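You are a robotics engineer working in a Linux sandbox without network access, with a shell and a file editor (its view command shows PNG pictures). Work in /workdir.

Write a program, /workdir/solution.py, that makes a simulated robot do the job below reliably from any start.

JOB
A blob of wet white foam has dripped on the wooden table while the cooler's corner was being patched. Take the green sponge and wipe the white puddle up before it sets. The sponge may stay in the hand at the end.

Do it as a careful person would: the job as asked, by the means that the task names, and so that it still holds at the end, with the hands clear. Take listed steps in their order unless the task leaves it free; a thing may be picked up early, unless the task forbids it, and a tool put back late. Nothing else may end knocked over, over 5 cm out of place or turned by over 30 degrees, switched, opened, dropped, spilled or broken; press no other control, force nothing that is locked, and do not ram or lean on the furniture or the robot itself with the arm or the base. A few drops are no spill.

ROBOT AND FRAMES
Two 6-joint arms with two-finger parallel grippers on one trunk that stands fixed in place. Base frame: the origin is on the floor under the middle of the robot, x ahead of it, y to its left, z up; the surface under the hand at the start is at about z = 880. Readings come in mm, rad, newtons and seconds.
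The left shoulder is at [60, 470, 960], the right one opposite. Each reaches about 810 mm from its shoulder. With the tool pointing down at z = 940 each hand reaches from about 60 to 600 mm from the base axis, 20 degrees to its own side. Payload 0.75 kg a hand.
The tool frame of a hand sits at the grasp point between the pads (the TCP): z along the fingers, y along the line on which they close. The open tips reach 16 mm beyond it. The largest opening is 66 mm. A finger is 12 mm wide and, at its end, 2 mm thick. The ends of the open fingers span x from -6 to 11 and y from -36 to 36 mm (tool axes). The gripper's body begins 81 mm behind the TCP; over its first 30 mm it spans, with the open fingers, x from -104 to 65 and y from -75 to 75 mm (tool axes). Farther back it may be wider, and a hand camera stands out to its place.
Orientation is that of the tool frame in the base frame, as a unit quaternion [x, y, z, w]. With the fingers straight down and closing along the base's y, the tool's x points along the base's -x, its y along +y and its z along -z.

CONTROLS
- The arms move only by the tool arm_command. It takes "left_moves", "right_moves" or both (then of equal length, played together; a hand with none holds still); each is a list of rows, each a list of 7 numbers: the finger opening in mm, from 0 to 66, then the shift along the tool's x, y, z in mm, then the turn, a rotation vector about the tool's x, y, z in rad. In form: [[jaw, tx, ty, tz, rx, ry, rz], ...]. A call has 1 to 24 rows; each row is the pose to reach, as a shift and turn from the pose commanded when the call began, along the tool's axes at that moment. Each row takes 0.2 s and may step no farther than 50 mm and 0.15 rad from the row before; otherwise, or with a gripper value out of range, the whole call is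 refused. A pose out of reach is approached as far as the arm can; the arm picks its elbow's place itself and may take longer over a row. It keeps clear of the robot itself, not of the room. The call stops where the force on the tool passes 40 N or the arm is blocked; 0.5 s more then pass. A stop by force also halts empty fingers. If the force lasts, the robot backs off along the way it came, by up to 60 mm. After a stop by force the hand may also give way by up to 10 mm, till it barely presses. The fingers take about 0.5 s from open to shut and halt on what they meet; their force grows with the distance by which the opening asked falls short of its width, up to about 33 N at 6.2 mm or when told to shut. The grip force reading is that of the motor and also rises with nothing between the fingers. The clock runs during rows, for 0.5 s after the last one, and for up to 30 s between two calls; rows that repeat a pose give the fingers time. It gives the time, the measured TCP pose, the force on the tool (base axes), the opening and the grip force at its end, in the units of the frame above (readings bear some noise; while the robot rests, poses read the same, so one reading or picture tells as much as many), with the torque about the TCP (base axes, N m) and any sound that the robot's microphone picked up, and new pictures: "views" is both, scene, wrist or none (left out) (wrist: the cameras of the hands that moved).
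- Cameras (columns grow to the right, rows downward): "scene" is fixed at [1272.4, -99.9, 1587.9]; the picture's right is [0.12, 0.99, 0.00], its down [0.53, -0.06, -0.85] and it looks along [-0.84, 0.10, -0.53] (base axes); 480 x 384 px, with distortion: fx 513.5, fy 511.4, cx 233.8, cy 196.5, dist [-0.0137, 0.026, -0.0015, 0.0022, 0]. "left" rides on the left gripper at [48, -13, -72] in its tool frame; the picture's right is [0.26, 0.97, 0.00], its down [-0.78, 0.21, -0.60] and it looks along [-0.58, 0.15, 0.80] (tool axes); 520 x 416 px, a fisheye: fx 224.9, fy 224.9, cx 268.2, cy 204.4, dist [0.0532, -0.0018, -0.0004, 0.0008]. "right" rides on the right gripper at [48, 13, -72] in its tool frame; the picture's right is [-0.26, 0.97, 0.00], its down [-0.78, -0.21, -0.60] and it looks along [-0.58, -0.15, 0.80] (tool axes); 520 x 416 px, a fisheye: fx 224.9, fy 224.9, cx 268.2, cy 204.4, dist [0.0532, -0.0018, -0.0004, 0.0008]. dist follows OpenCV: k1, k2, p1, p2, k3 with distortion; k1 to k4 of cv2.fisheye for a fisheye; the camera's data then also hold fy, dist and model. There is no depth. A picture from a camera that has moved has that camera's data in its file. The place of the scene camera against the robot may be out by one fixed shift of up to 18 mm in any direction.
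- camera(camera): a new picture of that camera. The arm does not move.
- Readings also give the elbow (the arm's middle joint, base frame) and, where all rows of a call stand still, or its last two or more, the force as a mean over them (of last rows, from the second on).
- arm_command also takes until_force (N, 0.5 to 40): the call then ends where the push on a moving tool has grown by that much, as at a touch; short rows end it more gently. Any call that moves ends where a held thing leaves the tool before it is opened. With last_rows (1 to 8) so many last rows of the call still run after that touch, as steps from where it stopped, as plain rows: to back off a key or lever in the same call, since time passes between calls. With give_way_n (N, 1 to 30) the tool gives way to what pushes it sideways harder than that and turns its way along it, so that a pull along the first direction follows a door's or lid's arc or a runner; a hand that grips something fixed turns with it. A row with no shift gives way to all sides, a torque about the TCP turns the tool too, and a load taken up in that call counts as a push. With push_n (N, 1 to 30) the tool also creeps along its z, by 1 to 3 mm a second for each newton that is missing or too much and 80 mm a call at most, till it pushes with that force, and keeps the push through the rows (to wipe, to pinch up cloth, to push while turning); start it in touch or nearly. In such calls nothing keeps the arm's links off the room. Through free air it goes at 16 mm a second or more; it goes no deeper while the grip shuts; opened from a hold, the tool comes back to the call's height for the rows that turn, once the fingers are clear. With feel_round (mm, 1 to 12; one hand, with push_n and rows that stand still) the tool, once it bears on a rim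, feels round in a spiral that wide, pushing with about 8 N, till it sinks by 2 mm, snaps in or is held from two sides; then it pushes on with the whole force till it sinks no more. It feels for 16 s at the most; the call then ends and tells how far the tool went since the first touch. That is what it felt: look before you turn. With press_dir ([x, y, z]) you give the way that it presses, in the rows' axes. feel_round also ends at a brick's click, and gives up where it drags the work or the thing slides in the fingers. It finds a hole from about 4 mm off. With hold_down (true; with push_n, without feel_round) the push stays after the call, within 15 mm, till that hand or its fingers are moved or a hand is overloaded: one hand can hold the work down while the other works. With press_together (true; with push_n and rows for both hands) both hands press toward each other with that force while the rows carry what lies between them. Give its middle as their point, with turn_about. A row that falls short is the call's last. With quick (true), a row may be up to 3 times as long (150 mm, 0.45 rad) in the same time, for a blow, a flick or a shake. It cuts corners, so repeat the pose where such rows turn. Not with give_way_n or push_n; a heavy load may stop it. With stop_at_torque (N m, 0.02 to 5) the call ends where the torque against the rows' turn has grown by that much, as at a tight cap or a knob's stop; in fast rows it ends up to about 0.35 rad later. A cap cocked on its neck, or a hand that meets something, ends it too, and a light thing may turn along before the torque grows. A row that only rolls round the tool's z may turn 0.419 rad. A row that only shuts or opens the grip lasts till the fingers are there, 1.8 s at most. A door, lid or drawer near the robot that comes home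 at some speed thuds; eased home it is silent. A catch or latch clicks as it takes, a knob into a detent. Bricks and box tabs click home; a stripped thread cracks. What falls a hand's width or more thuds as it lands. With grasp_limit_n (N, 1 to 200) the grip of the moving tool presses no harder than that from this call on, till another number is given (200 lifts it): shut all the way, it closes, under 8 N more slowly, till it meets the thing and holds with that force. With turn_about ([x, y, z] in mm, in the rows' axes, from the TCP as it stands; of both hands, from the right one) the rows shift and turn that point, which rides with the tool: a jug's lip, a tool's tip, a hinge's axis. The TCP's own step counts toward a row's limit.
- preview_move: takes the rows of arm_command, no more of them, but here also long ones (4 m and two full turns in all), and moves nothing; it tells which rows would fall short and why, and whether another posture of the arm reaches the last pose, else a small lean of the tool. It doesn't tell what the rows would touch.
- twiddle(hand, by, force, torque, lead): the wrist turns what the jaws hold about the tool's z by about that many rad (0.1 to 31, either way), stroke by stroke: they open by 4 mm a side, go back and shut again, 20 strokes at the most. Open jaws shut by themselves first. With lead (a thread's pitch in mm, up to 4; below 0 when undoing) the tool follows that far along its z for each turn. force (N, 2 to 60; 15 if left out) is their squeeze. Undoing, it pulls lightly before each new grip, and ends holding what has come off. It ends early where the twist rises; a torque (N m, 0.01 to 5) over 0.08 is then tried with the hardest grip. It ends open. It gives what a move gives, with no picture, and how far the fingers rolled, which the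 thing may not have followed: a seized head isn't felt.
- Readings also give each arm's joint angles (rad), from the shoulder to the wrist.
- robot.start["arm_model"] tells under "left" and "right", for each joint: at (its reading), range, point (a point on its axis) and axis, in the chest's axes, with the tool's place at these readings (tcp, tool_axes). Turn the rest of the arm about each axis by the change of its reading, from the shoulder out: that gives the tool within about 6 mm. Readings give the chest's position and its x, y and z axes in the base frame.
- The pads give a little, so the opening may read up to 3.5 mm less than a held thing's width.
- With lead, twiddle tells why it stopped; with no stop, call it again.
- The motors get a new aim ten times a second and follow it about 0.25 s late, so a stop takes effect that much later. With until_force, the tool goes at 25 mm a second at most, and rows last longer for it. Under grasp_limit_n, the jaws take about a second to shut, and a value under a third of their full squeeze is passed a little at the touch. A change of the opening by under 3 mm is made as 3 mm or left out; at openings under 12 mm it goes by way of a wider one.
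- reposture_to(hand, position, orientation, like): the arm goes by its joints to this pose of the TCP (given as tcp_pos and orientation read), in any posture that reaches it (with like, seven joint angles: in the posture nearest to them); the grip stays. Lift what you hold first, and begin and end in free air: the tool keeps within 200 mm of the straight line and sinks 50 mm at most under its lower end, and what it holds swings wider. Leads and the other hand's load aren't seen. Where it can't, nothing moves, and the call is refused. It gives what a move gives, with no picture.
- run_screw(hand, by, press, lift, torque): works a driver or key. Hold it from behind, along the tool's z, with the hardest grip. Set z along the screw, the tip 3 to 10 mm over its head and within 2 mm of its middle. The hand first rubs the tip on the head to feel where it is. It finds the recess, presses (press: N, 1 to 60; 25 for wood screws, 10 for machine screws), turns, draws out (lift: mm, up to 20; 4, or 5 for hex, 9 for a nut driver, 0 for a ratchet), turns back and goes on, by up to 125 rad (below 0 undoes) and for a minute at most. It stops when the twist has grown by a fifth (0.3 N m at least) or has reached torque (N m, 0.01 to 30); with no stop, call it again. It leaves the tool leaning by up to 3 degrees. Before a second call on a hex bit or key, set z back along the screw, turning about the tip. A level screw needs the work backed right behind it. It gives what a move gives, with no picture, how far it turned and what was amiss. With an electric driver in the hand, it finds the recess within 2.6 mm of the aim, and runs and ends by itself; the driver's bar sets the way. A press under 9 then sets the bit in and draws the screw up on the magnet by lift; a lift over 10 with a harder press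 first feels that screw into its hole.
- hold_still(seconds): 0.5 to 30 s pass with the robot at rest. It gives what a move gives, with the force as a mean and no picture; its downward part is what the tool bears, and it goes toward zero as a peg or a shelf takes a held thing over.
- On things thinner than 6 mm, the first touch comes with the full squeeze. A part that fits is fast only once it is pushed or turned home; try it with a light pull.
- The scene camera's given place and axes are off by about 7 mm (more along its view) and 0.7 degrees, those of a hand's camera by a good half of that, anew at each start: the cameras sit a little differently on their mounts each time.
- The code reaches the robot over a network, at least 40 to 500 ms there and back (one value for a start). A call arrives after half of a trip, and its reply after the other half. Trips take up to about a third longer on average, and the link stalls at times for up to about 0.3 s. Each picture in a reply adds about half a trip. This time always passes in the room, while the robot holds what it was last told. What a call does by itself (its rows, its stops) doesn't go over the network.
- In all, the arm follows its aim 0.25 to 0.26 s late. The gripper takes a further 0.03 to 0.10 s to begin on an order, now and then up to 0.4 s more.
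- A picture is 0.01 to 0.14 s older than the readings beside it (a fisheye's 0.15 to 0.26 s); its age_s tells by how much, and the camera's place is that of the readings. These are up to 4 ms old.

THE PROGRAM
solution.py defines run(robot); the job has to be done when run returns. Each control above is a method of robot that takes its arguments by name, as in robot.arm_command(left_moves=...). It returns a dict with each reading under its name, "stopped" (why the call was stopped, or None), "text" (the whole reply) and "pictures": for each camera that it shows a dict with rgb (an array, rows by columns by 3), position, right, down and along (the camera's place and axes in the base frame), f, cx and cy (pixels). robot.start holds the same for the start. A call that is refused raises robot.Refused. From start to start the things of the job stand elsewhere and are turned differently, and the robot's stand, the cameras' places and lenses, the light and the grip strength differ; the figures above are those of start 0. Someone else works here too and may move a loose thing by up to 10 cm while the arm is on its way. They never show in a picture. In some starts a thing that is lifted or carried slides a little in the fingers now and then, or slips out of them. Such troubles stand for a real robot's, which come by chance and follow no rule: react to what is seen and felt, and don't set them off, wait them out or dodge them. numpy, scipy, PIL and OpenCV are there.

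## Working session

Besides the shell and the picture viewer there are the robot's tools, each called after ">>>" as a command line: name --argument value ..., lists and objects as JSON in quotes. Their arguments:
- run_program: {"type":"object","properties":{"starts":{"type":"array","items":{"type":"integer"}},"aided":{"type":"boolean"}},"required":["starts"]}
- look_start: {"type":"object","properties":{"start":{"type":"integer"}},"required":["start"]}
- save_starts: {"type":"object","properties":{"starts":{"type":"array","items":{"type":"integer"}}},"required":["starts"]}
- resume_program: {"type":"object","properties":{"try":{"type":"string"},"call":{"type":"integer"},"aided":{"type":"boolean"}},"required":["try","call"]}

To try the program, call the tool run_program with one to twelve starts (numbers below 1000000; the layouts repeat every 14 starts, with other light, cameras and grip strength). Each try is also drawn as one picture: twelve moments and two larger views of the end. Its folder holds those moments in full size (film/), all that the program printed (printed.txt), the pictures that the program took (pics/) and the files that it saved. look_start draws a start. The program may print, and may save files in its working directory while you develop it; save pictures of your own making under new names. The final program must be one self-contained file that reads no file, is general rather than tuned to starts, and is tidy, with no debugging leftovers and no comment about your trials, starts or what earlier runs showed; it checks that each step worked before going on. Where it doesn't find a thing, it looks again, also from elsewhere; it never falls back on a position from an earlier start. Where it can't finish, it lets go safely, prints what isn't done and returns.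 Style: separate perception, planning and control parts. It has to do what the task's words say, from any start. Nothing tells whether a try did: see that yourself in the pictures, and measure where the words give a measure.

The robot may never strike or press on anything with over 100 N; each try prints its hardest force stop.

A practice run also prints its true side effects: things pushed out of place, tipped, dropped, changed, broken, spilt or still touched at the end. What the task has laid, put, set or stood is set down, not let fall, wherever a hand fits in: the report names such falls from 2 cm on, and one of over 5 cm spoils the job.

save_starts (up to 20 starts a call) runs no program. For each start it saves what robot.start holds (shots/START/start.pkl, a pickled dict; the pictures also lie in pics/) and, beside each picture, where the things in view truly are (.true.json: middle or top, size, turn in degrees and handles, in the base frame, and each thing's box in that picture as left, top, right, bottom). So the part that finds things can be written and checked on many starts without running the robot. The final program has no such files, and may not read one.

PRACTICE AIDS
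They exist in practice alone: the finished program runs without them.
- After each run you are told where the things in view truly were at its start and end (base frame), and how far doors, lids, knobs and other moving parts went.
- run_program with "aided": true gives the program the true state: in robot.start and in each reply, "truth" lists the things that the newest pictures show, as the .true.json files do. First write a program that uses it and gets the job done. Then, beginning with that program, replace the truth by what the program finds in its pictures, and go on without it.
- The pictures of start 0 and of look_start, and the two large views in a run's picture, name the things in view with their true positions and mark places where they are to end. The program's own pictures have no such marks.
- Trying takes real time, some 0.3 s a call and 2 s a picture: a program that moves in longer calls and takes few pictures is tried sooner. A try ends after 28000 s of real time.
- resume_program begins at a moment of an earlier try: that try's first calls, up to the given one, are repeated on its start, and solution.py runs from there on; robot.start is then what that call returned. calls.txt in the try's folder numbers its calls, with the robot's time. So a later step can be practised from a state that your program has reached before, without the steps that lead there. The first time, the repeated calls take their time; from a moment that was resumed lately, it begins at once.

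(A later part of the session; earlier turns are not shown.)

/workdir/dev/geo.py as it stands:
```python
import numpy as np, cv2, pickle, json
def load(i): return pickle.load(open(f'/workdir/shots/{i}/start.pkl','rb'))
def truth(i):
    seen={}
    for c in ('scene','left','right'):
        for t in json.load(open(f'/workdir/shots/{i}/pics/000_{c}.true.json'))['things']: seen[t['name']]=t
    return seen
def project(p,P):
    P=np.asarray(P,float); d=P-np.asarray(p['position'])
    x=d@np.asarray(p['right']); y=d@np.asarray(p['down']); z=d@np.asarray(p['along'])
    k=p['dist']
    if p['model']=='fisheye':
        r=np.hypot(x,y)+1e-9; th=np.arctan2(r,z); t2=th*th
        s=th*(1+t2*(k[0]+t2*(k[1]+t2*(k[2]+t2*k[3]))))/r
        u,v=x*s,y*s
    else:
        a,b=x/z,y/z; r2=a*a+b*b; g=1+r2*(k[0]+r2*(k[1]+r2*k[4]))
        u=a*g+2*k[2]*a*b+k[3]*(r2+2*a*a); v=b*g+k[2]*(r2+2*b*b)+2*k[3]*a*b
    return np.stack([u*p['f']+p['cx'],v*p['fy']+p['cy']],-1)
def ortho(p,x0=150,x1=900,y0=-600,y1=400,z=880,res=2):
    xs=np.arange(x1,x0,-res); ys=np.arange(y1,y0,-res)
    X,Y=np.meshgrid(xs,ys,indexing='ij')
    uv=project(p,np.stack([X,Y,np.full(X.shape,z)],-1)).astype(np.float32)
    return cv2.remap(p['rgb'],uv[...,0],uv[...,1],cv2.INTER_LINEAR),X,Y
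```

```bash
cd /workdir; sed -n '420,$p' dev/main.py
```

```text
        cosine = (self.forearm ** 2 + span ** 2 - self.upper_arm ** 2) / (2 * self.forearm * span)
        slope = np.arcsin((wrist - self.shoulder)[..., 2] / span) - np.arccos(cosine.clip(-1, 1))
        twist = wrap(heading - self.bearing(wrist))
        bend = np.arccos(np.cos(slope) * np.sin(lean) * np.cos(twist) - np.sin(slope) * np.cos(lean))
        return np.min([self.upper_arm + self.forearm - span, span - 220,
                       200 * (bend - 0.25), 100 * (2.2 - np.abs(twist))], axis=0)

    def grasp_margin(self, centre, heading, lean):
        """The margin for taking or leaving the sponge, and for lifting it there."""
        tcp = centre * [1, 1, 0] - 12 * direction(heading)
        return np.minimum(self.margin(tcp + (GRIP_Z - 15) * UP, heading, lean),
                          self.margin(tcp + (GRIP_Z + CARRY_HEIGHT) * UP, heading, lean))

    def wiping_leans(self, puddle, needed):
        """The leans at which the arm can wipe the whole puddle, the least first."""
        heading = self.bearing(puddle.centre)
        tcps = (puddle.centre * [1, 1, 0] + np.outer([LANE - 8, -10], direction(heading))
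                + np.outer([GRIP_Z - 15, GRIP_Z + CARRY_HEIGHT], UP))
        leans = WIPING_LEANS if needed >= GOOD_MARGIN else [*WIPING_LEANS, STEEPEST_LEAN]
        return [lean for lean in leans if self.margin(tcps, heading, lean).min() >= needed]

    def path(self, start, goal, step):
        """Poses from one to the other that keep the wrist on a straight line."""
        wrists, angles = [], []
        for pose in (start, goal):
            heading, roll, pitch = pose.rot.as_euler("ZXY")
            bearing = self.bearing(pose.pos)
            angles.append([bearing + wrap(heading - bearing), roll, pitch % (2 * np.pi)])
            wrists.append(pose.pos - pose.rot.apply(self.hand * UP))
        count = max(1, int(np.linalg.norm(goal.pos - start.pos) / step))
        while True:
            turns = Rotation.from_euler("ZXY", np.linspace(*angles, count + 1))
            places = np.linspace(*wrists, count + 1) + turns.apply(self.hand * UP)
            if (np.linalg.norm(np.diff(places, axis=0), axis=1).max() <= step
                    and (turns[1:] * turns[:-1].inv()).magnitude().max() <= 0.13):
                return [Pose(places[k], turns[k]) for k in range(1, count + 1)]
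            count += 1

    def rest_pose(self):
        return Pose(self.shoulder + [240, -0.08 * self.shoulder[1], 120], tool_rotation(0, 0))

    def lookouts(self):
        """High poses from which the hand's camera sees the table in front of the arm."""
        inward = -np.sign(self.shoulder[1])
        for turn, radius, lean in ((0.85, 420, 0.3), (0.5, 420, 0.3), (1.15, 450, 0.2),
                                   (0.85, 520, 0.35), (0.0, 340, 0.1)):
            yield Pose(self.shoulder + radius * direction(inward * turn) + 110 * UP,
                       tool_rotation(inward * turn, lean))


@dataclass
class Grasp:
    arm: Arm
    heading: float
    lean: float


def find_grasp(arms, sponge, leans, needed):
    """A grasp along the sponge at the first of the leans that has the margin, or None."""
    for lean in leans:
        grasps = [Grasp(arm, sponge.yaw + turn, lean) for arm in arms for turn in (0, np.pi)]
        margins = [g.arm.grasp_margin(sponge.centre, g.heading, lean) for g in grasps]
        if max(margins) >= needed:
            return grasps[np.argmax(margins)]
    return None


def usable_leans(arm, puddle):
    return arm.wiping_leans(puddle, GOOD_MARGIN) or arm.wiping_leans(puddle, LEAST_MARGIN)[-1:]


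def choose_wiper(arms, sponge, puddle):
    """An arm that can both take the sponge and wipe, else the one nearer the puddle."""
    arms = sorted(arms, key=lambda arm: flat_distance(arm.shoulder, puddle.centre))
    for arm in arms:
        if find_grasp([arm], sponge, arm.wiping_leans(puddle, GOOD_MARGIN), GOOD_MARGIN):
            return arm
    return arms[0]


def choose_grasp(arms, wiper, sponge, leans):
    """A grasp fit for wiping, else any by which the sponge can be moved."""
    for needed in (GOOD_MARGIN, LEAST_MARGIN):
        grasp = (find_grasp([wiper], sponge, leans, needed)
                 or find_grasp(arms, sponge, PORTER_LEANS, needed))
        if grasp:
            return grasp
    raise Failure("the sponge lies out of reach")


def choose_handover(grasp, wiper, wiping_lean, puddle, clearance):
    """A bare spot, and a heading, at which to leave the sponge for the wiping arm."""
    spots, room = TABLE[::5, ::5].reshape(-1, 3), clearance[::5, ::5].ravel()
    room = np.minimum(room, flat_distance(spots, puddle.centre) - puddle.radius)
    spots, room = spots[room > 60], room[room > 60]
    options = []
    for heading in np.radians(np.arange(-180.0, 180, 10)) if len(spots) else ():
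        taking = np.maximum(wiper.grasp_margin(spots, heading, wiping_lean),
                            wiper.grasp_margin(spots, heading + np.pi, wiping_lean))
        margin = np.minimum(taking, grasp.arm.grasp_margin(spots, heading, grasp.lean))
        score = (np.minimum(np.minimum(margin - GOOD_MARGIN, room - 70), 50)
                 - 0.02 * flat_distance(spots, puddle.centre) - 2 * abs(wrap(heading - grasp.heading)))
        best = score.argmax()
        if margin[best] >= GOOD_MARGIN:
            options.append((score[best], spots[best], heading))
    if not options:
        raise Failure("there is no bare spot at which to hand the sponge over")
    return max(options, key=lambda option: option[0])[1:]


def wiping_strokes(centre, heading):
    """The ends of strokes across the heading, in three overlapping lanes."""
    lanes = (0, 0, 1, 1, -1, -1, 0, 0, 1, 1, -1, -1)
    frame = yawed(heading)
    for number, lane in enumerate(lanes):
        half = (STROKE - 8 * abs(lane)) * (-1) ** number
        yield [centre + frame.apply([lane * LANE, end, 0]) for end in (-half, half)]


# ------------------------------------------------------------------- control

class Hand:
    """Moves one hand and keeps what is known of it."""

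    def __init__(self, robot, side):
        self.robot, self.side = robot, side
        self.arm = Arm(robot.start, side)
        self.reply = robot.start
        self.aim = self.pose        # the pose last commanded
        self.jaw = JAW_OPEN
        self.eyes = []              # where the camera was found to sit, tool frame
        self.grasp = None           # how the sponge is held
        self.load = None            # the middle of the held sponge, tool frame
        self.catches = 0            # how often a finger has caught on the sponge

    @property
    def pose(self):
        return Pose(np.array(self.reply[f"{self.side}_tcp_pos"], float),
                    Rotation.from_quat(self.reply[f"{self.side}_orientation"]))

    @property
    def squeezing(self):
        return self.reply[f"{self.side}_grip_force"] > 2.0

    def follow(self, poses, look=False):
        """Pass through the poses; tells whether the hand got through unstopped."""
        poses = poses + poses[-1:] * look
        for first in range(0, len(poses), 24):
            part, back = poses[first:first + 24], self.aim.rot.inv()
            rows = [[self.jaw, *back.apply(pose.pos - self.aim.pos).tolist(),
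                     *(back * pose.rot).as_rotvec().tolist()] for pose in part]
            options = {"views": "wrist"} if look and first + 24 >= len(poses) else {}
            self.reply = self.robot.arm_command(**{f"{self.side}_moves": rows}, **options)
            if self.reply["stopped"] or any("out of reach" in key for key in self.reply):
                self.aim = self.pose
                return False
            self.aim = part[-1]
        return True

    def try_move(self, goal, step=35.0, look=False):
        return self.follow(self.arm.path(self.aim, goal, step), look)

    def move(self, goal, step=35.0, look=False):
        through = self.try_move(goal, step, look)
        self.check_grip()
        if not through:
            raise Setback(f"the {self.side} hand was stopped: {self.reply['stopped'] or 'out of reach'}")

    def check_grip(self):
        if self.grasp and not self.squeezing:
            raise Setback("the sponge has left the fingers")

    def set_jaw(self, opening):
        self.jaw = opening
        aim = self.aim
        for _ in range(3):
            if self.follow(self.arm.path(self.aim, aim, 20.0) + [aim] * 2):
                return

    def tool_view(self):
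        """The newest picture, with its camera in the tool frame."""
        pose = self.pose
        back = pose.rot.inv()
        view = View.of(self.reply["pictures"][self.side]).placed(Pose(-back.apply(pose.pos), back))
        if len(self.eyes) < 3 and self.reply[f"{self.side}_opening"] > JAW_OPEN - 0.5:
            eye = locate_eye(view)
            if eye is not None:
                self.eyes.append(eye)
        if self.eyes:
            view.eye = np.median(self.eyes, axis=0)
        return replace(view, hidden=finger_mask(view))

    def view(self, tilt=(0.0, 0.0)):
        pose = self.pose
        return self.tool_view().placed(Pose(pose.pos, tilt_rotation(tilt) * pose.rot))

    def sight_sponge(self, guess=None):
        return find_sponge(self.view(), self.pose.pos, guess)

    def shows_load(self):
        """Whether the newest picture shows the sponge between the fingers."""
        view = self.tool_view()
        pixels = view.project(FINGERTIPS + np.mgrid[0:1, -10:11:4, -6:7:3].reshape(3, -1).T)
        return sample(is_green(view.rgb).astype(float), pixels).mean() > 0.6

    def over(self, spot, rot, z):
        """The pose at that height which puts the held sponge over a spot."""
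        return Pose(spot - rot.apply(self.load), rot).at_height(z)

    def press_down(self, squeeze):
        """Lower the held sponge until the table keeps the hand that many mm above its aim."""
        self.move(self.aim.at_height(GRIP_Z + 14), step=15.0)
        friction = self.pose.pos[2] - self.aim.pos[2]
        while self.pose.pos[2] - self.aim.pos[2] < friction + squeeze:
            if self.aim.pos[2] < GRIP_Z - 50:
                raise Setback("the sponge does not meet the table")
            self.move(self.aim.shifted(-max(7.0, self.pose.pos[2] - GRIP_Z - 6) * UP), step=10.0)

    def rise(self, height):
        self.try_move(self.aim.at_height(max(self.aim.pos[2], GRIP_Z + height)), step=18.0)

    def put_down(self):
        self.press_down(2.0)
        self.grasp = None
        self.set_jaw(JAW_OPEN)
        self.move(self.aim.at_height(GRIP_Z + HOVER_HEIGHT + 10), step=14.0, look=True)


class Job:
    """The steps of the job, each checked before the next."""

    def __init__(self, robot):
        self.robot = robot
        self.hands = {side: Hand(robot, side) for side in ("left", "right")}
        self.arms = [hand.arm for hand in self.hands.values()]
        self.overview = [View.of(robot.start["pictures"]["scene"]),
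                         *(hand.view() for hand in self.hands.values())]
        self.sponge = self.puddle = self.wiper = None
        self.wiping_tilt = np.zeros(2)

    def do(self):
        self.sponge = self.search("sponge", lambda view: find_sponge(view, view.eye), self.overview)
        self.puddle = self.search("puddle", find_puddle, self.overview)
        surveyed, target, rounds = False, None, 0
        for _ in range(16):
            try:
                carrier = next((hand for hand in self.hands.values() if hand.grasp), None)
                if not surveyed:
                    self.survey()
                    surveyed, target = True, self.puddle.centre
                elif carrier is None:
                    self.pick_up()
                elif carrier is not self.wiper or carrier.grasp.lean not in self.leans:
                    self.hand_over(carrier)
                else:
                    self.wipe(target, 10.0 + 3.0 * rounds)
                    leftovers = self.inspect()
                    if len(leftovers) * CELL ** 2 < 30:
                        return
                    rounds += 1
                    if rounds == 3:
                        raise Failure("the table still looks pale where the puddle was")
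                    offset = leftovers.mean(0) - self.puddle.centre
                    target = self.puddle.centre + unit(offset) * min(np.linalg.norm(offset), 14.0)
            except Setback as setback:
                print(f"Trying again: {setback}.")
                self.recover()
        raise Failure("too many setbacks")

    @property
    def leans(self):
        leans = usable_leans(self.wiper.arm, self.puddle)
        if not leans:
            raise Failure("the puddle lies out of reach")
        return leans

    def make_room(self, hand):
        """Take the other hand out of the way."""
        for other in self.hands.values():
            rest = other.arm.rest_pose()
            if other is not hand and flat_distance(other.aim.pos, rest.pos) > 30:
                other.move(rest, step=45.0)

    def search(self, name, find, views=()):
        """Find a thing in the given views, else in new ones from one place after another."""
        def all_views():
            yield from views
            yield View.of(self.robot.camera(camera="scene")["pictures"]["scene"])
            for hand in self.hands.values():
                self.make_room(hand)
                for pose in hand.arm.lookouts():
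                    if hand.try_move(pose, look=True):
                        yield hand.view()
                yield View.of(self.robot.camera(camera="scene")["pictures"]["scene"])

        for view in all_views():
            found = find(view)
            if found:
                return found
        raise Failure(f"the {name} is nowhere to be seen")

    def survey(self):
        """Choose the wiping hand and measure the puddle with its camera."""
        self.wiper = self.hands[choose_wiper(self.arms, self.sponge, self.puddle).side]
        self.measure_puddle()
        if not self.wiper.arm.wiping_leans(self.puddle, GOOD_MARGIN):
            better = self.hands[choose_wiper(self.arms, self.sponge, self.puddle).side]
            if better is not self.wiper:
                self.wiper = better
                self.measure_puddle()

    def measure_puddle(self):
        """Look at the puddle from far and near on one line of sight, in the wiping posture."""
        hand = self.wiper
        self.make_room(hand)
        heading, lean = hand.arm.bearing(self.puddle.centre), WIPING_LEANS[0]
        rot = tool_rotation(heading, lean)
        sight = tool_rotation(heading, lean + 0.21).apply(UP)
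        goal = Pose(self.puddle.centre - 300 * sight - rot.apply([48, 0, -72]), rot)
        sightings = []
        for _ in range(2):
            hand.move(goal, look=True)
            view = hand.view()
            seen = find_puddle(view)
            if seen is None:
                self.puddle = self.search("puddle", find_puddle)
                raise Setback("the puddle is not where it seemed to be")
            sightings.append((hand.pose.pos, view.eye, seen.centre))
            goal = hand.aim.shifted(seen.centre - 150 * unit(seen.centre - view.eye) - view.eye)
        centre, self.wiping_tilt = intersect_sightings(sightings)
        self.puddle = replace(seen, centre=centre)

    def pick_up(self):
        grasp = self.approach()
        hand = self.hands[grasp.arm.side]
        self.straddle(hand, grasp)
        pose = hand.pose
        hand.load = (tilt_rotation(self.sponge.tilt) * pose.rot).inv().apply(self.sponge.centre - pose.pos)
        hand.set_jaw(JAW_GRIP)
        hand.grasp = grasp
        hand.check_grip()
        hand.move(hand.aim.at_height(pose.pos[2] + CARRY_HEIGHT), step=18.0, look=True)
        if not hand.shows_load():
            raise Setback("the sponge is not between the fingers")

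    def approach(self):
        """Hover behind the sponge and look at it, until a grasp holds for what is seen."""
        for _ in range(4):
            grasp = choose_grasp(self.arms, self.wiper.arm, self.sponge, self.leans)
            hand = self.hands[grasp.arm.side]
            self.make_room(hand)
            spot = self.sponge.centre - 35 * direction(grasp.heading)
            spot -= 22 * direction(hand.arm.bearing(spot))
            hand.move(Pose(spot, tool_rotation(grasp.heading, grasp.lean)).at_height(GRIP_Z + HOVER_HEIGHT),
                      look=True)
            expected, seen = self.sponge, hand.sight_sponge()
            self.sponge = seen or self.search("sponge", lambda view: find_sponge(view, view.eye))
            if seen:
                seen.yaw = grasp.heading + wrap(2 * (seen.yaw - grasp.heading)) / 2
                if (flat_distance(seen.centre, expected.centre) < 55 and abs(seen.yaw - grasp.heading) < 0.3
                        and hand.arm.grasp_margin(seen.centre, seen.yaw, grasp.lean) >= LEAST_MARGIN):
                    return replace(grasp, heading=seen.yaw)
        raise Setback("the sponge does not stay where it was seen")

    def straddle(self, hand, grasp):
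        """Bring the open fingers down on both sides of the sponge, which they barely clear."""
        for height in (48.0, 32.0, 19.0):
            self.steer(hand, grasp, height, turn=True)
        for tolerance in (0.6, 0.7, 0.8, 1.0, 1.2, 1.5, 1.8):
            offset, twist = self.steer(hand, grasp, 8.0)
            if abs(offset[1]) < tolerance and abs(twist) < 0.05 and offset[2] < 13:
                break
        else:
            raise Setback("the fingers do not line up with the sponge")
        above = self.sponge
        try:
            for height in (-6.0, -21.0, -21.0):
                offset, _ = self.steer(hand, grasp, height)
                if (self.sponge.misfit > above.misfit + 0.6 or abs(offset[1]) > 3.0
                        or np.linalg.norm(self.sponge.tilt - above.tilt) > 0.045):
                    raise Setback("a finger has caught on the sponge")
                if offset[2] < -17:
                    return
            raise Setback("the fingers do not get down beside the sponge")
        except Setback:
            self.sponge = above
            hand.catches += 1
            raise

    def steer(self, hand, grasp, height, turn=False):
        """Move the fingertips to a height over their place on the sponge, and look again.

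        Gives their offset from that place on its top, in the sponge's axes, and their twist.
        """
        place = [-6.0, SIDESTEPS[hand.catches % len(SIDESTEPS)], SPONGE_SIZE[2] / 2]

        def errors():
            pose, sponge = hand.pose, self.sponge
            true = tilt_rotation(sponge.tilt) * pose.rot
            tips = yawed(-sponge.yaw).apply(pose.pos + true.apply(FINGERTIPS) - sponge.centre)
            return tips - place, tool_rotation(sponge.yaw, grasp.lean) * true.inv()

        offset, swing = errors()
        if abs(swing.as_rotvec()[2]) < 0.04 and not (turn and swing.magnitude() > 0.025):
            swing = LEVEL
        shift = yawed(self.sponge.yaw).apply(height * UP - offset)
        hand.move(Pose(hand.aim.pos + shift, swing * hand.aim.rot), step=max(12.0, height / 2), look=True)
        seen = hand.sight_sponge(self.sponge)
        if seen is None or flat_distance(seen.centre, self.sponge.centre) > 15:
            raise Setback("the sponge has moved or is out of shape")
        self.sponge = seen
        offset, swing = errors()
        return offset, swing.as_rotvec()[2]

    def hand_over(self, hand):
        """Set the sponge down where the wiping hand can take it."""
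        spot, heading = choose_handover(hand.grasp, self.wiper.arm, self.leans[0], self.puddle,
                                        table_clearance(self.overview))
        rot = tilt_rotation(self.sponge.tilt).inv() * tool_rotation(heading, hand.grasp.lean)
        hand.move(hand.over(spot, rot, GRIP_Z + CARRY_HEIGHT), step=25.0)
        self.sponge = Sponge(spot, heading, np.zeros(2))
        hand.put_down()
        self.sponge = hand.sight_sponge() or self.sponge

    def wiping_rotation(self):
        heading = self.wiper.arm.bearing(self.puddle.centre)
        return heading, tilt_rotation(self.wiping_tilt).inv() * tool_rotation(heading, self.wiper.grasp.lean)

    def wipe(self, centre, squeeze):
        """Rub the sponge to and fro. The soft arm trails its aim, so each stroke aims farther."""
        hand = self.wiper
        heading, rot = self.wiping_rotation()
        strokes = list(wiping_strokes(centre, heading))
        hand.move(hand.over(strokes[0][0], rot, GRIP_Z + CARRY_HEIGHT), step=25.0)
        hand.press_down(squeeze)
        z, across = hand.aim.pos[2], direction(heading + np.pi / 2)
        leads = [10 * across, -10 * across]
        pitch, cut_short = 0.0, 0
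        for number, ends in enumerate(strokes):
            sag = (rot * hand.pose.rot.inv()).as_rotvec() @ across
            pitch = np.clip(pitch + 0.5 * sag, -0.09, 0.09)
            turn = Rotation.from_rotvec(pitch * across) * rot
            start, end = (hand.over(spot, rot, z).pos for spot in ends)
            lead = leads[number % 2]
            first, last = Pose(start + lead, turn), Pose(end + lead, turn)
            through = hand.follow(hand.arm.path(hand.aim, first, 18.0) + hand.arm.path(first, last, 18.0))
            hand.check_grip()
            if through:
                lead += 0.7 * (end - hand.pose.pos) * [1, 1, 0]
                lead *= min(1.0, 28.0 / np.linalg.norm(lead))
            else:
                cut_short += 1
                z += 3.0
                if cut_short > 3:
                    raise Setback("the strokes are stopped again and again")
        hand.move(hand.aim.at_height(GRIP_Z + CARRY_HEIGHT), step=18.0)

    def inspect(self):
        """Look past the sponge at the wiped spot, from either side."""
        hand = self.wiper
        heading, rot = self.wiping_rotation()
        views = []
        outward = np.sign(hand.arm.shoulder[1])
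        for ahead, aside in ((-50, 135), (-5, -135)):
            spot = self.puddle.centre + yawed(heading).apply([ahead, outward * aside, 0])
            hand.move(hand.over(spot, rot, GRIP_Z + CARRY_HEIGHT), step=30.0, look=True)
            views.append(hand.view(self.wiping_tilt))
        if not hand.shows_load():
            raise Setback("the sponge is not between the fingers")
        return find_leftovers(views, self.puddle)

    def recover(self):
        """Get the hands clear of the table, and open one that has lost the sponge."""
        for hand in self.hands.values():
            lost = hand.pose
            if hand.aim.pos[2] < GRIP_Z + CARRY_HEIGHT - 5:
                hand.rise(CARRY_HEIGHT if hand.grasp else HOVER_HEIGHT)
            if hand.grasp and not hand.squeezing:
                closing = lost.rot.apply([0, 1, 0])
                self.sponge = Sponge(lost.pos + lost.rot.apply(hand.load),
                                     np.arctan2(-closing[0], closing[1]), np.zeros(2))
                hand.grasp = None
                hand.set_jaw(JAW_OPEN)

    def let_go(self):
        """Leave the sponge on the table and the hands above it."""
        for hand in self.hands.values():
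            try:
                if hand.grasp and hand.squeezing:
                    hand.put_down()
                else:
                    hand.rise(HOVER_HEIGHT)
            except (Setback, self.robot.Refused) as trouble:
                print(f"The {hand.side} hand stays as it is: {trouble}.")


def run(robot):
    job = Job(robot)
    try:
        job.do()
        print("The puddle is wiped up; the sponge is still in the hand.")
    except (Failure, Setback, robot.Refused) as reason:
        job.let_go()
        print(f"Not done: the puddle is not known to be wiped up, because {reason}.")
```

```bash
cd /workdir; for f in hook.py summ.py bad.py t5.py sheet.py; do echo "=== $f"; cat dev/$f; done
```

```text
=== hook.py


# ---- development hook
import pickle as _pk, inspect as _ins, traceback as _tb
_LOG=[]; _TXT=[]
np.set_printoptions(precision=1,suppress=True,linewidth=200)
def _note(*a): _TXT.append(' '.join(str(x) for x in a))
_follow=Hand.follow
def _f(self,poses,look=False):
    ok=_follow(self,poses,look); r=self.reply; s=self.side
    tag='/'.join(f.function for f in _ins.stack(0)[1:6][::-1] if f.function not in('move','try_move','run','_run','do','<module>','_st') )
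    _LOG.append(dict({k:v for k,v in r.items() if k!='text'},tag=tag,side=s,aim=(poses[-1].pos,poses[-1].rot.as_quat()),eyes=list(self.eyes)))
    t=[x for x in r.get('truth',[]) if x['name']=='sponge']
    _note(len(_LOG),'%.1f'%r['time_s'],s[0],tag,'aim',poses[-1].pos,'err',self.pose.pos-poses[-1].pos,'rot',np.degrees((self.pose.rot*poses[-1].rot.inv()).as_rotvec()),'F',np.array(r[s+'_wrist_force']),'jaw',r[s+'_opening'],r[s+'_grip_force'],'' if ok else 'STOP %s'%r['stopped'],('T %s %s'%(t[0]['centre'],t[0]['top_z'])) if t else '')
    return ok
Hand.follow=_f
_ss=Hand.sight_sponge
def _s(self,guess=None):
    x=_ss(self,guess); _note('     sponge',None if x is None else (x.centre,'%.1f'%np.degrees(x.yaw),np.degrees(x.tilt),'%.2f'%x.misfit),'eyes',len(self.eyes)); return x
Hand.sight_sponge=_s
_steer=Job.steer
def _st(self,*a,**k):
    x=_steer(self,*a,**k); _note('     offset',x[0],'twist %.1f'%np.degrees(x[1])); return x
Job.steer=_st
_is=intersect_sightings
def intersect_sightings(s):
    x=_is(s); _note('     puddle',[k[2] for k in s],'->',x[0],np.degrees(x[1])); return x
_fl=find_leftovers
def find_leftovers(v,p):
    x=_fl(v,p); _note('     leftovers',len(x)*4,x.mean(0) if len(x) else '')
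    ims=[cv2.cvtColor(np.moveaxis(w.table_colours(),0,-1).astype(np.uint8),cv2.COLOR_HSV2BGR) for w in v]
    i,j=int((p.centre[0]-140)/2),int((p.centre[1]+600)/2)
    for im in ims:
        cv2.circle(im,(j,i),int(p.radius/2+15),(255,0,0),1)
    for c in x: ims[-1][int((c[0]-140)/2),int((c[1]+600)/2)]=(255,0,255)
    cv2.imwrite('left_%03d.png'%len(_LOG),np.hstack([im[max(i-60,0):i+60,j-60:j+60][::-1,::-1] for im in ims]))
    return x
_run=run
def run(robot):
    try: _run(robot)
    except Exception: _note(_tb.format_exc()); raise
    finally:
        _pk.dump(_LOG,open('log.pkl','wb')); open('trace.txt','w').write('\n'.join(_TXT)+'\n')
        print('calls',len(_LOG),'t',_LOG[-1]['time_s'] if _LOG else 0)
=== summ.py
import sys,glob,pickle,re,numpy as np
from scipy.spatial.transform import Rotation as R
np.set_printoptions(precision=0,suppress=True,linewidth=200)
for d in sorted(glob.glob('/workdir/runs/%s_*'%sys.argv[1]),key=lambda d:int(d.split('start')[1])):
    L=pickle.load(open(d+'/log.pkl','rb')); T=open(d+'/trace.txt').read()
    # in-hand drift of the sponge (aided runs only)
    drift=[];ref=None; first=None; moved=0
    for r in L:
        s=r['side']; t=[x for x in r.get('truth',[]) if x['name']=='sponge']
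        if not t: continue
        c=np.array(t[0]['centre'])
        if first is None: first=c
        if not drift and ref is None and 'straddle' in r['tag']: moved=max(moved,np.linalg.norm(c-first))
        if r[s+'_grip_force']>2:
            q=R.from_quat(r[s+'_orientation']).inv().apply(c-r[s+'_tcp_pos'])
            if ref is None: ref=q; drift.append(0)
            if 'wipe' not in r['tag']: drift[-1]=max(drift[-1],np.linalg.norm(q-ref))
        else: ref=None
    pud=re.findall(r'-> \[(.*?)\] \[(.*?)\]',T); lo=re.findall(r'leftovers (\d+)',T)
    gf=[r[r['side']+'_grip_force'] for r in L if r['tag'].endswith('wipe')]
    print(d.split('/')[-1],'t%.0f'%L[-1]['time_s'],''.join(sorted(set(r['side'][0] for r in L if 'straddle' in r['tag']))),'puddle',[' '.join(p[0].split()[:2]) for p in pud],'left',lo,'drift',np.array(drift),'moved %.0f'%moved,'steers',T.count('offset'),'stops',T.count('STOP'),'gf %.1f-%.1f'%(min(gf,default=0),max(gf,default=0)),'|',' '.join(l[14:60].strip() for l in open(d+'/printed.txt') if 'Trying' in l), 'NOT DONE' if 'Not done' in open(d+'/printed.txt').read() else '')
=== bad.py
import pickle,cv2,numpy as np,sys
ims=[]
for a in sys.argv[1:]:
    run,_,k=a.partition(':')
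    L=pickle.load(open(f'/workdir/runs/{run}/log.pkl','rb'))
    T=open(f'/workdir/runs/{run}/trace.txt').read().split('\n')
    bad=[int(T[i-1].split()[0]) for i,l in enumerate(T) if 'sponge None' in l]
    k=int(k) if k else bad[0]
    r=L[k-1]; im=r['pictures'][r['side']]['rgb'][...,::-1].copy()
    cv2.putText(im,f'{run}:{k}',(5,18),0,0.55,(0,255,255),2); ims.append(im)
while len(ims)%3: ims.append(np.zeros_like(ims[0]))
cv2.imwrite('/workdir/pics/m.png',np.vstack([np.hstack(ims[i:i+3]) for i in range(0,len(ims),3)]))
=== t5.py
import sys,time,glob,pickle; sys.path.insert(0,'/workdir/dev')
from main import *
np.set_printoptions(precision=1,suppress=True,linewidth=150)
class Rb: pass
from geo import load
ims=[]
for run,side,ks in (('010_start7','left',range(4,17)),('010_start1','right',list(range(84,90))+list(range(92,98))+list(range(100,105)))):
    L=pickle.load(open(f'/workdir/runs/{run}/log.pkl','rb'))
    rb=Rb(); rb.start=load(int(run.split('start')[1])); h=Hand(rb,side); g=None
    for k in ks:
        r=L[k-1]
        if side not in r.get('pictures',{}): continue
        h.reply=r; h.eyes=list(r['eyes'])*3
        if 'approach' in r['tag']: g=None
        v=h.view(); x=find_sponge(v,h.pose.pos,g)
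        lab,_=ndimage.label(is_green(v.rgb)); blob=lab==np.bincount(lab.ravel())[1:].argmax()+1
        rays=outline_rays(v,blob); y=x or fit_sponge(v,h.pose.pos,rays,g); g=x or g
        true=tilt_rotation(y.tilt)*h.pose.rot; tips=yawed(-y.yaw).apply(h.pose.pos+true.apply(FINGERTIPS)-y.centre-14.8*UP)
        print(k,r['tag'][-8:],x is not None,y.centre,np.degrees(y.tilt),'%.2f'%y.misfit,tips,len(rays))
        if k in (4,9,16,84,89,97):
            im=v.rgb.copy(); im[v.hidden>0]=im[v.hidden>0]//2+np.array([0,0,100],np.uint8)
            for u in v.project(v.eye+100*rays).astype(int): cv2.circle(im,tuple(u.tolist()),1,(255,255,0),-1)
            ims.append(im)
cv2.imwrite('/workdir/pics/m.png',np.vstack([np.hstack(ims[:3]),np.hstack(ims[3:6])])[...,::-1])
=== sheet.py
import sys,glob,cv2,numpy as np
ims=[]
for d in sorted(glob.glob('/workdir/runs/%s_*'%sys.argv[1]),key=lambda d:int(d.split('start')[1])):
    g=sorted(glob.glob(d+'/left_*.png'))
    im=cv2.resize(cv2.imread(g[-1]),(480,240),interpolation=cv2.INTER_CUBIC) if g else np.zeros((240,480,3),np.uint8)
    cv2.putText(im,d.split('_')[-1],(5,18),0,0.6,(0,255,255),2); ims.append(im)
while len(ims)%3: ims.append(np.zeros_like(ims[0]))
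cv2.imwrite('/workdir/pics/m.png',np.vstack([np.hstack(ims[i:i+3]) for i in range(0,len(ims),3)]))
```

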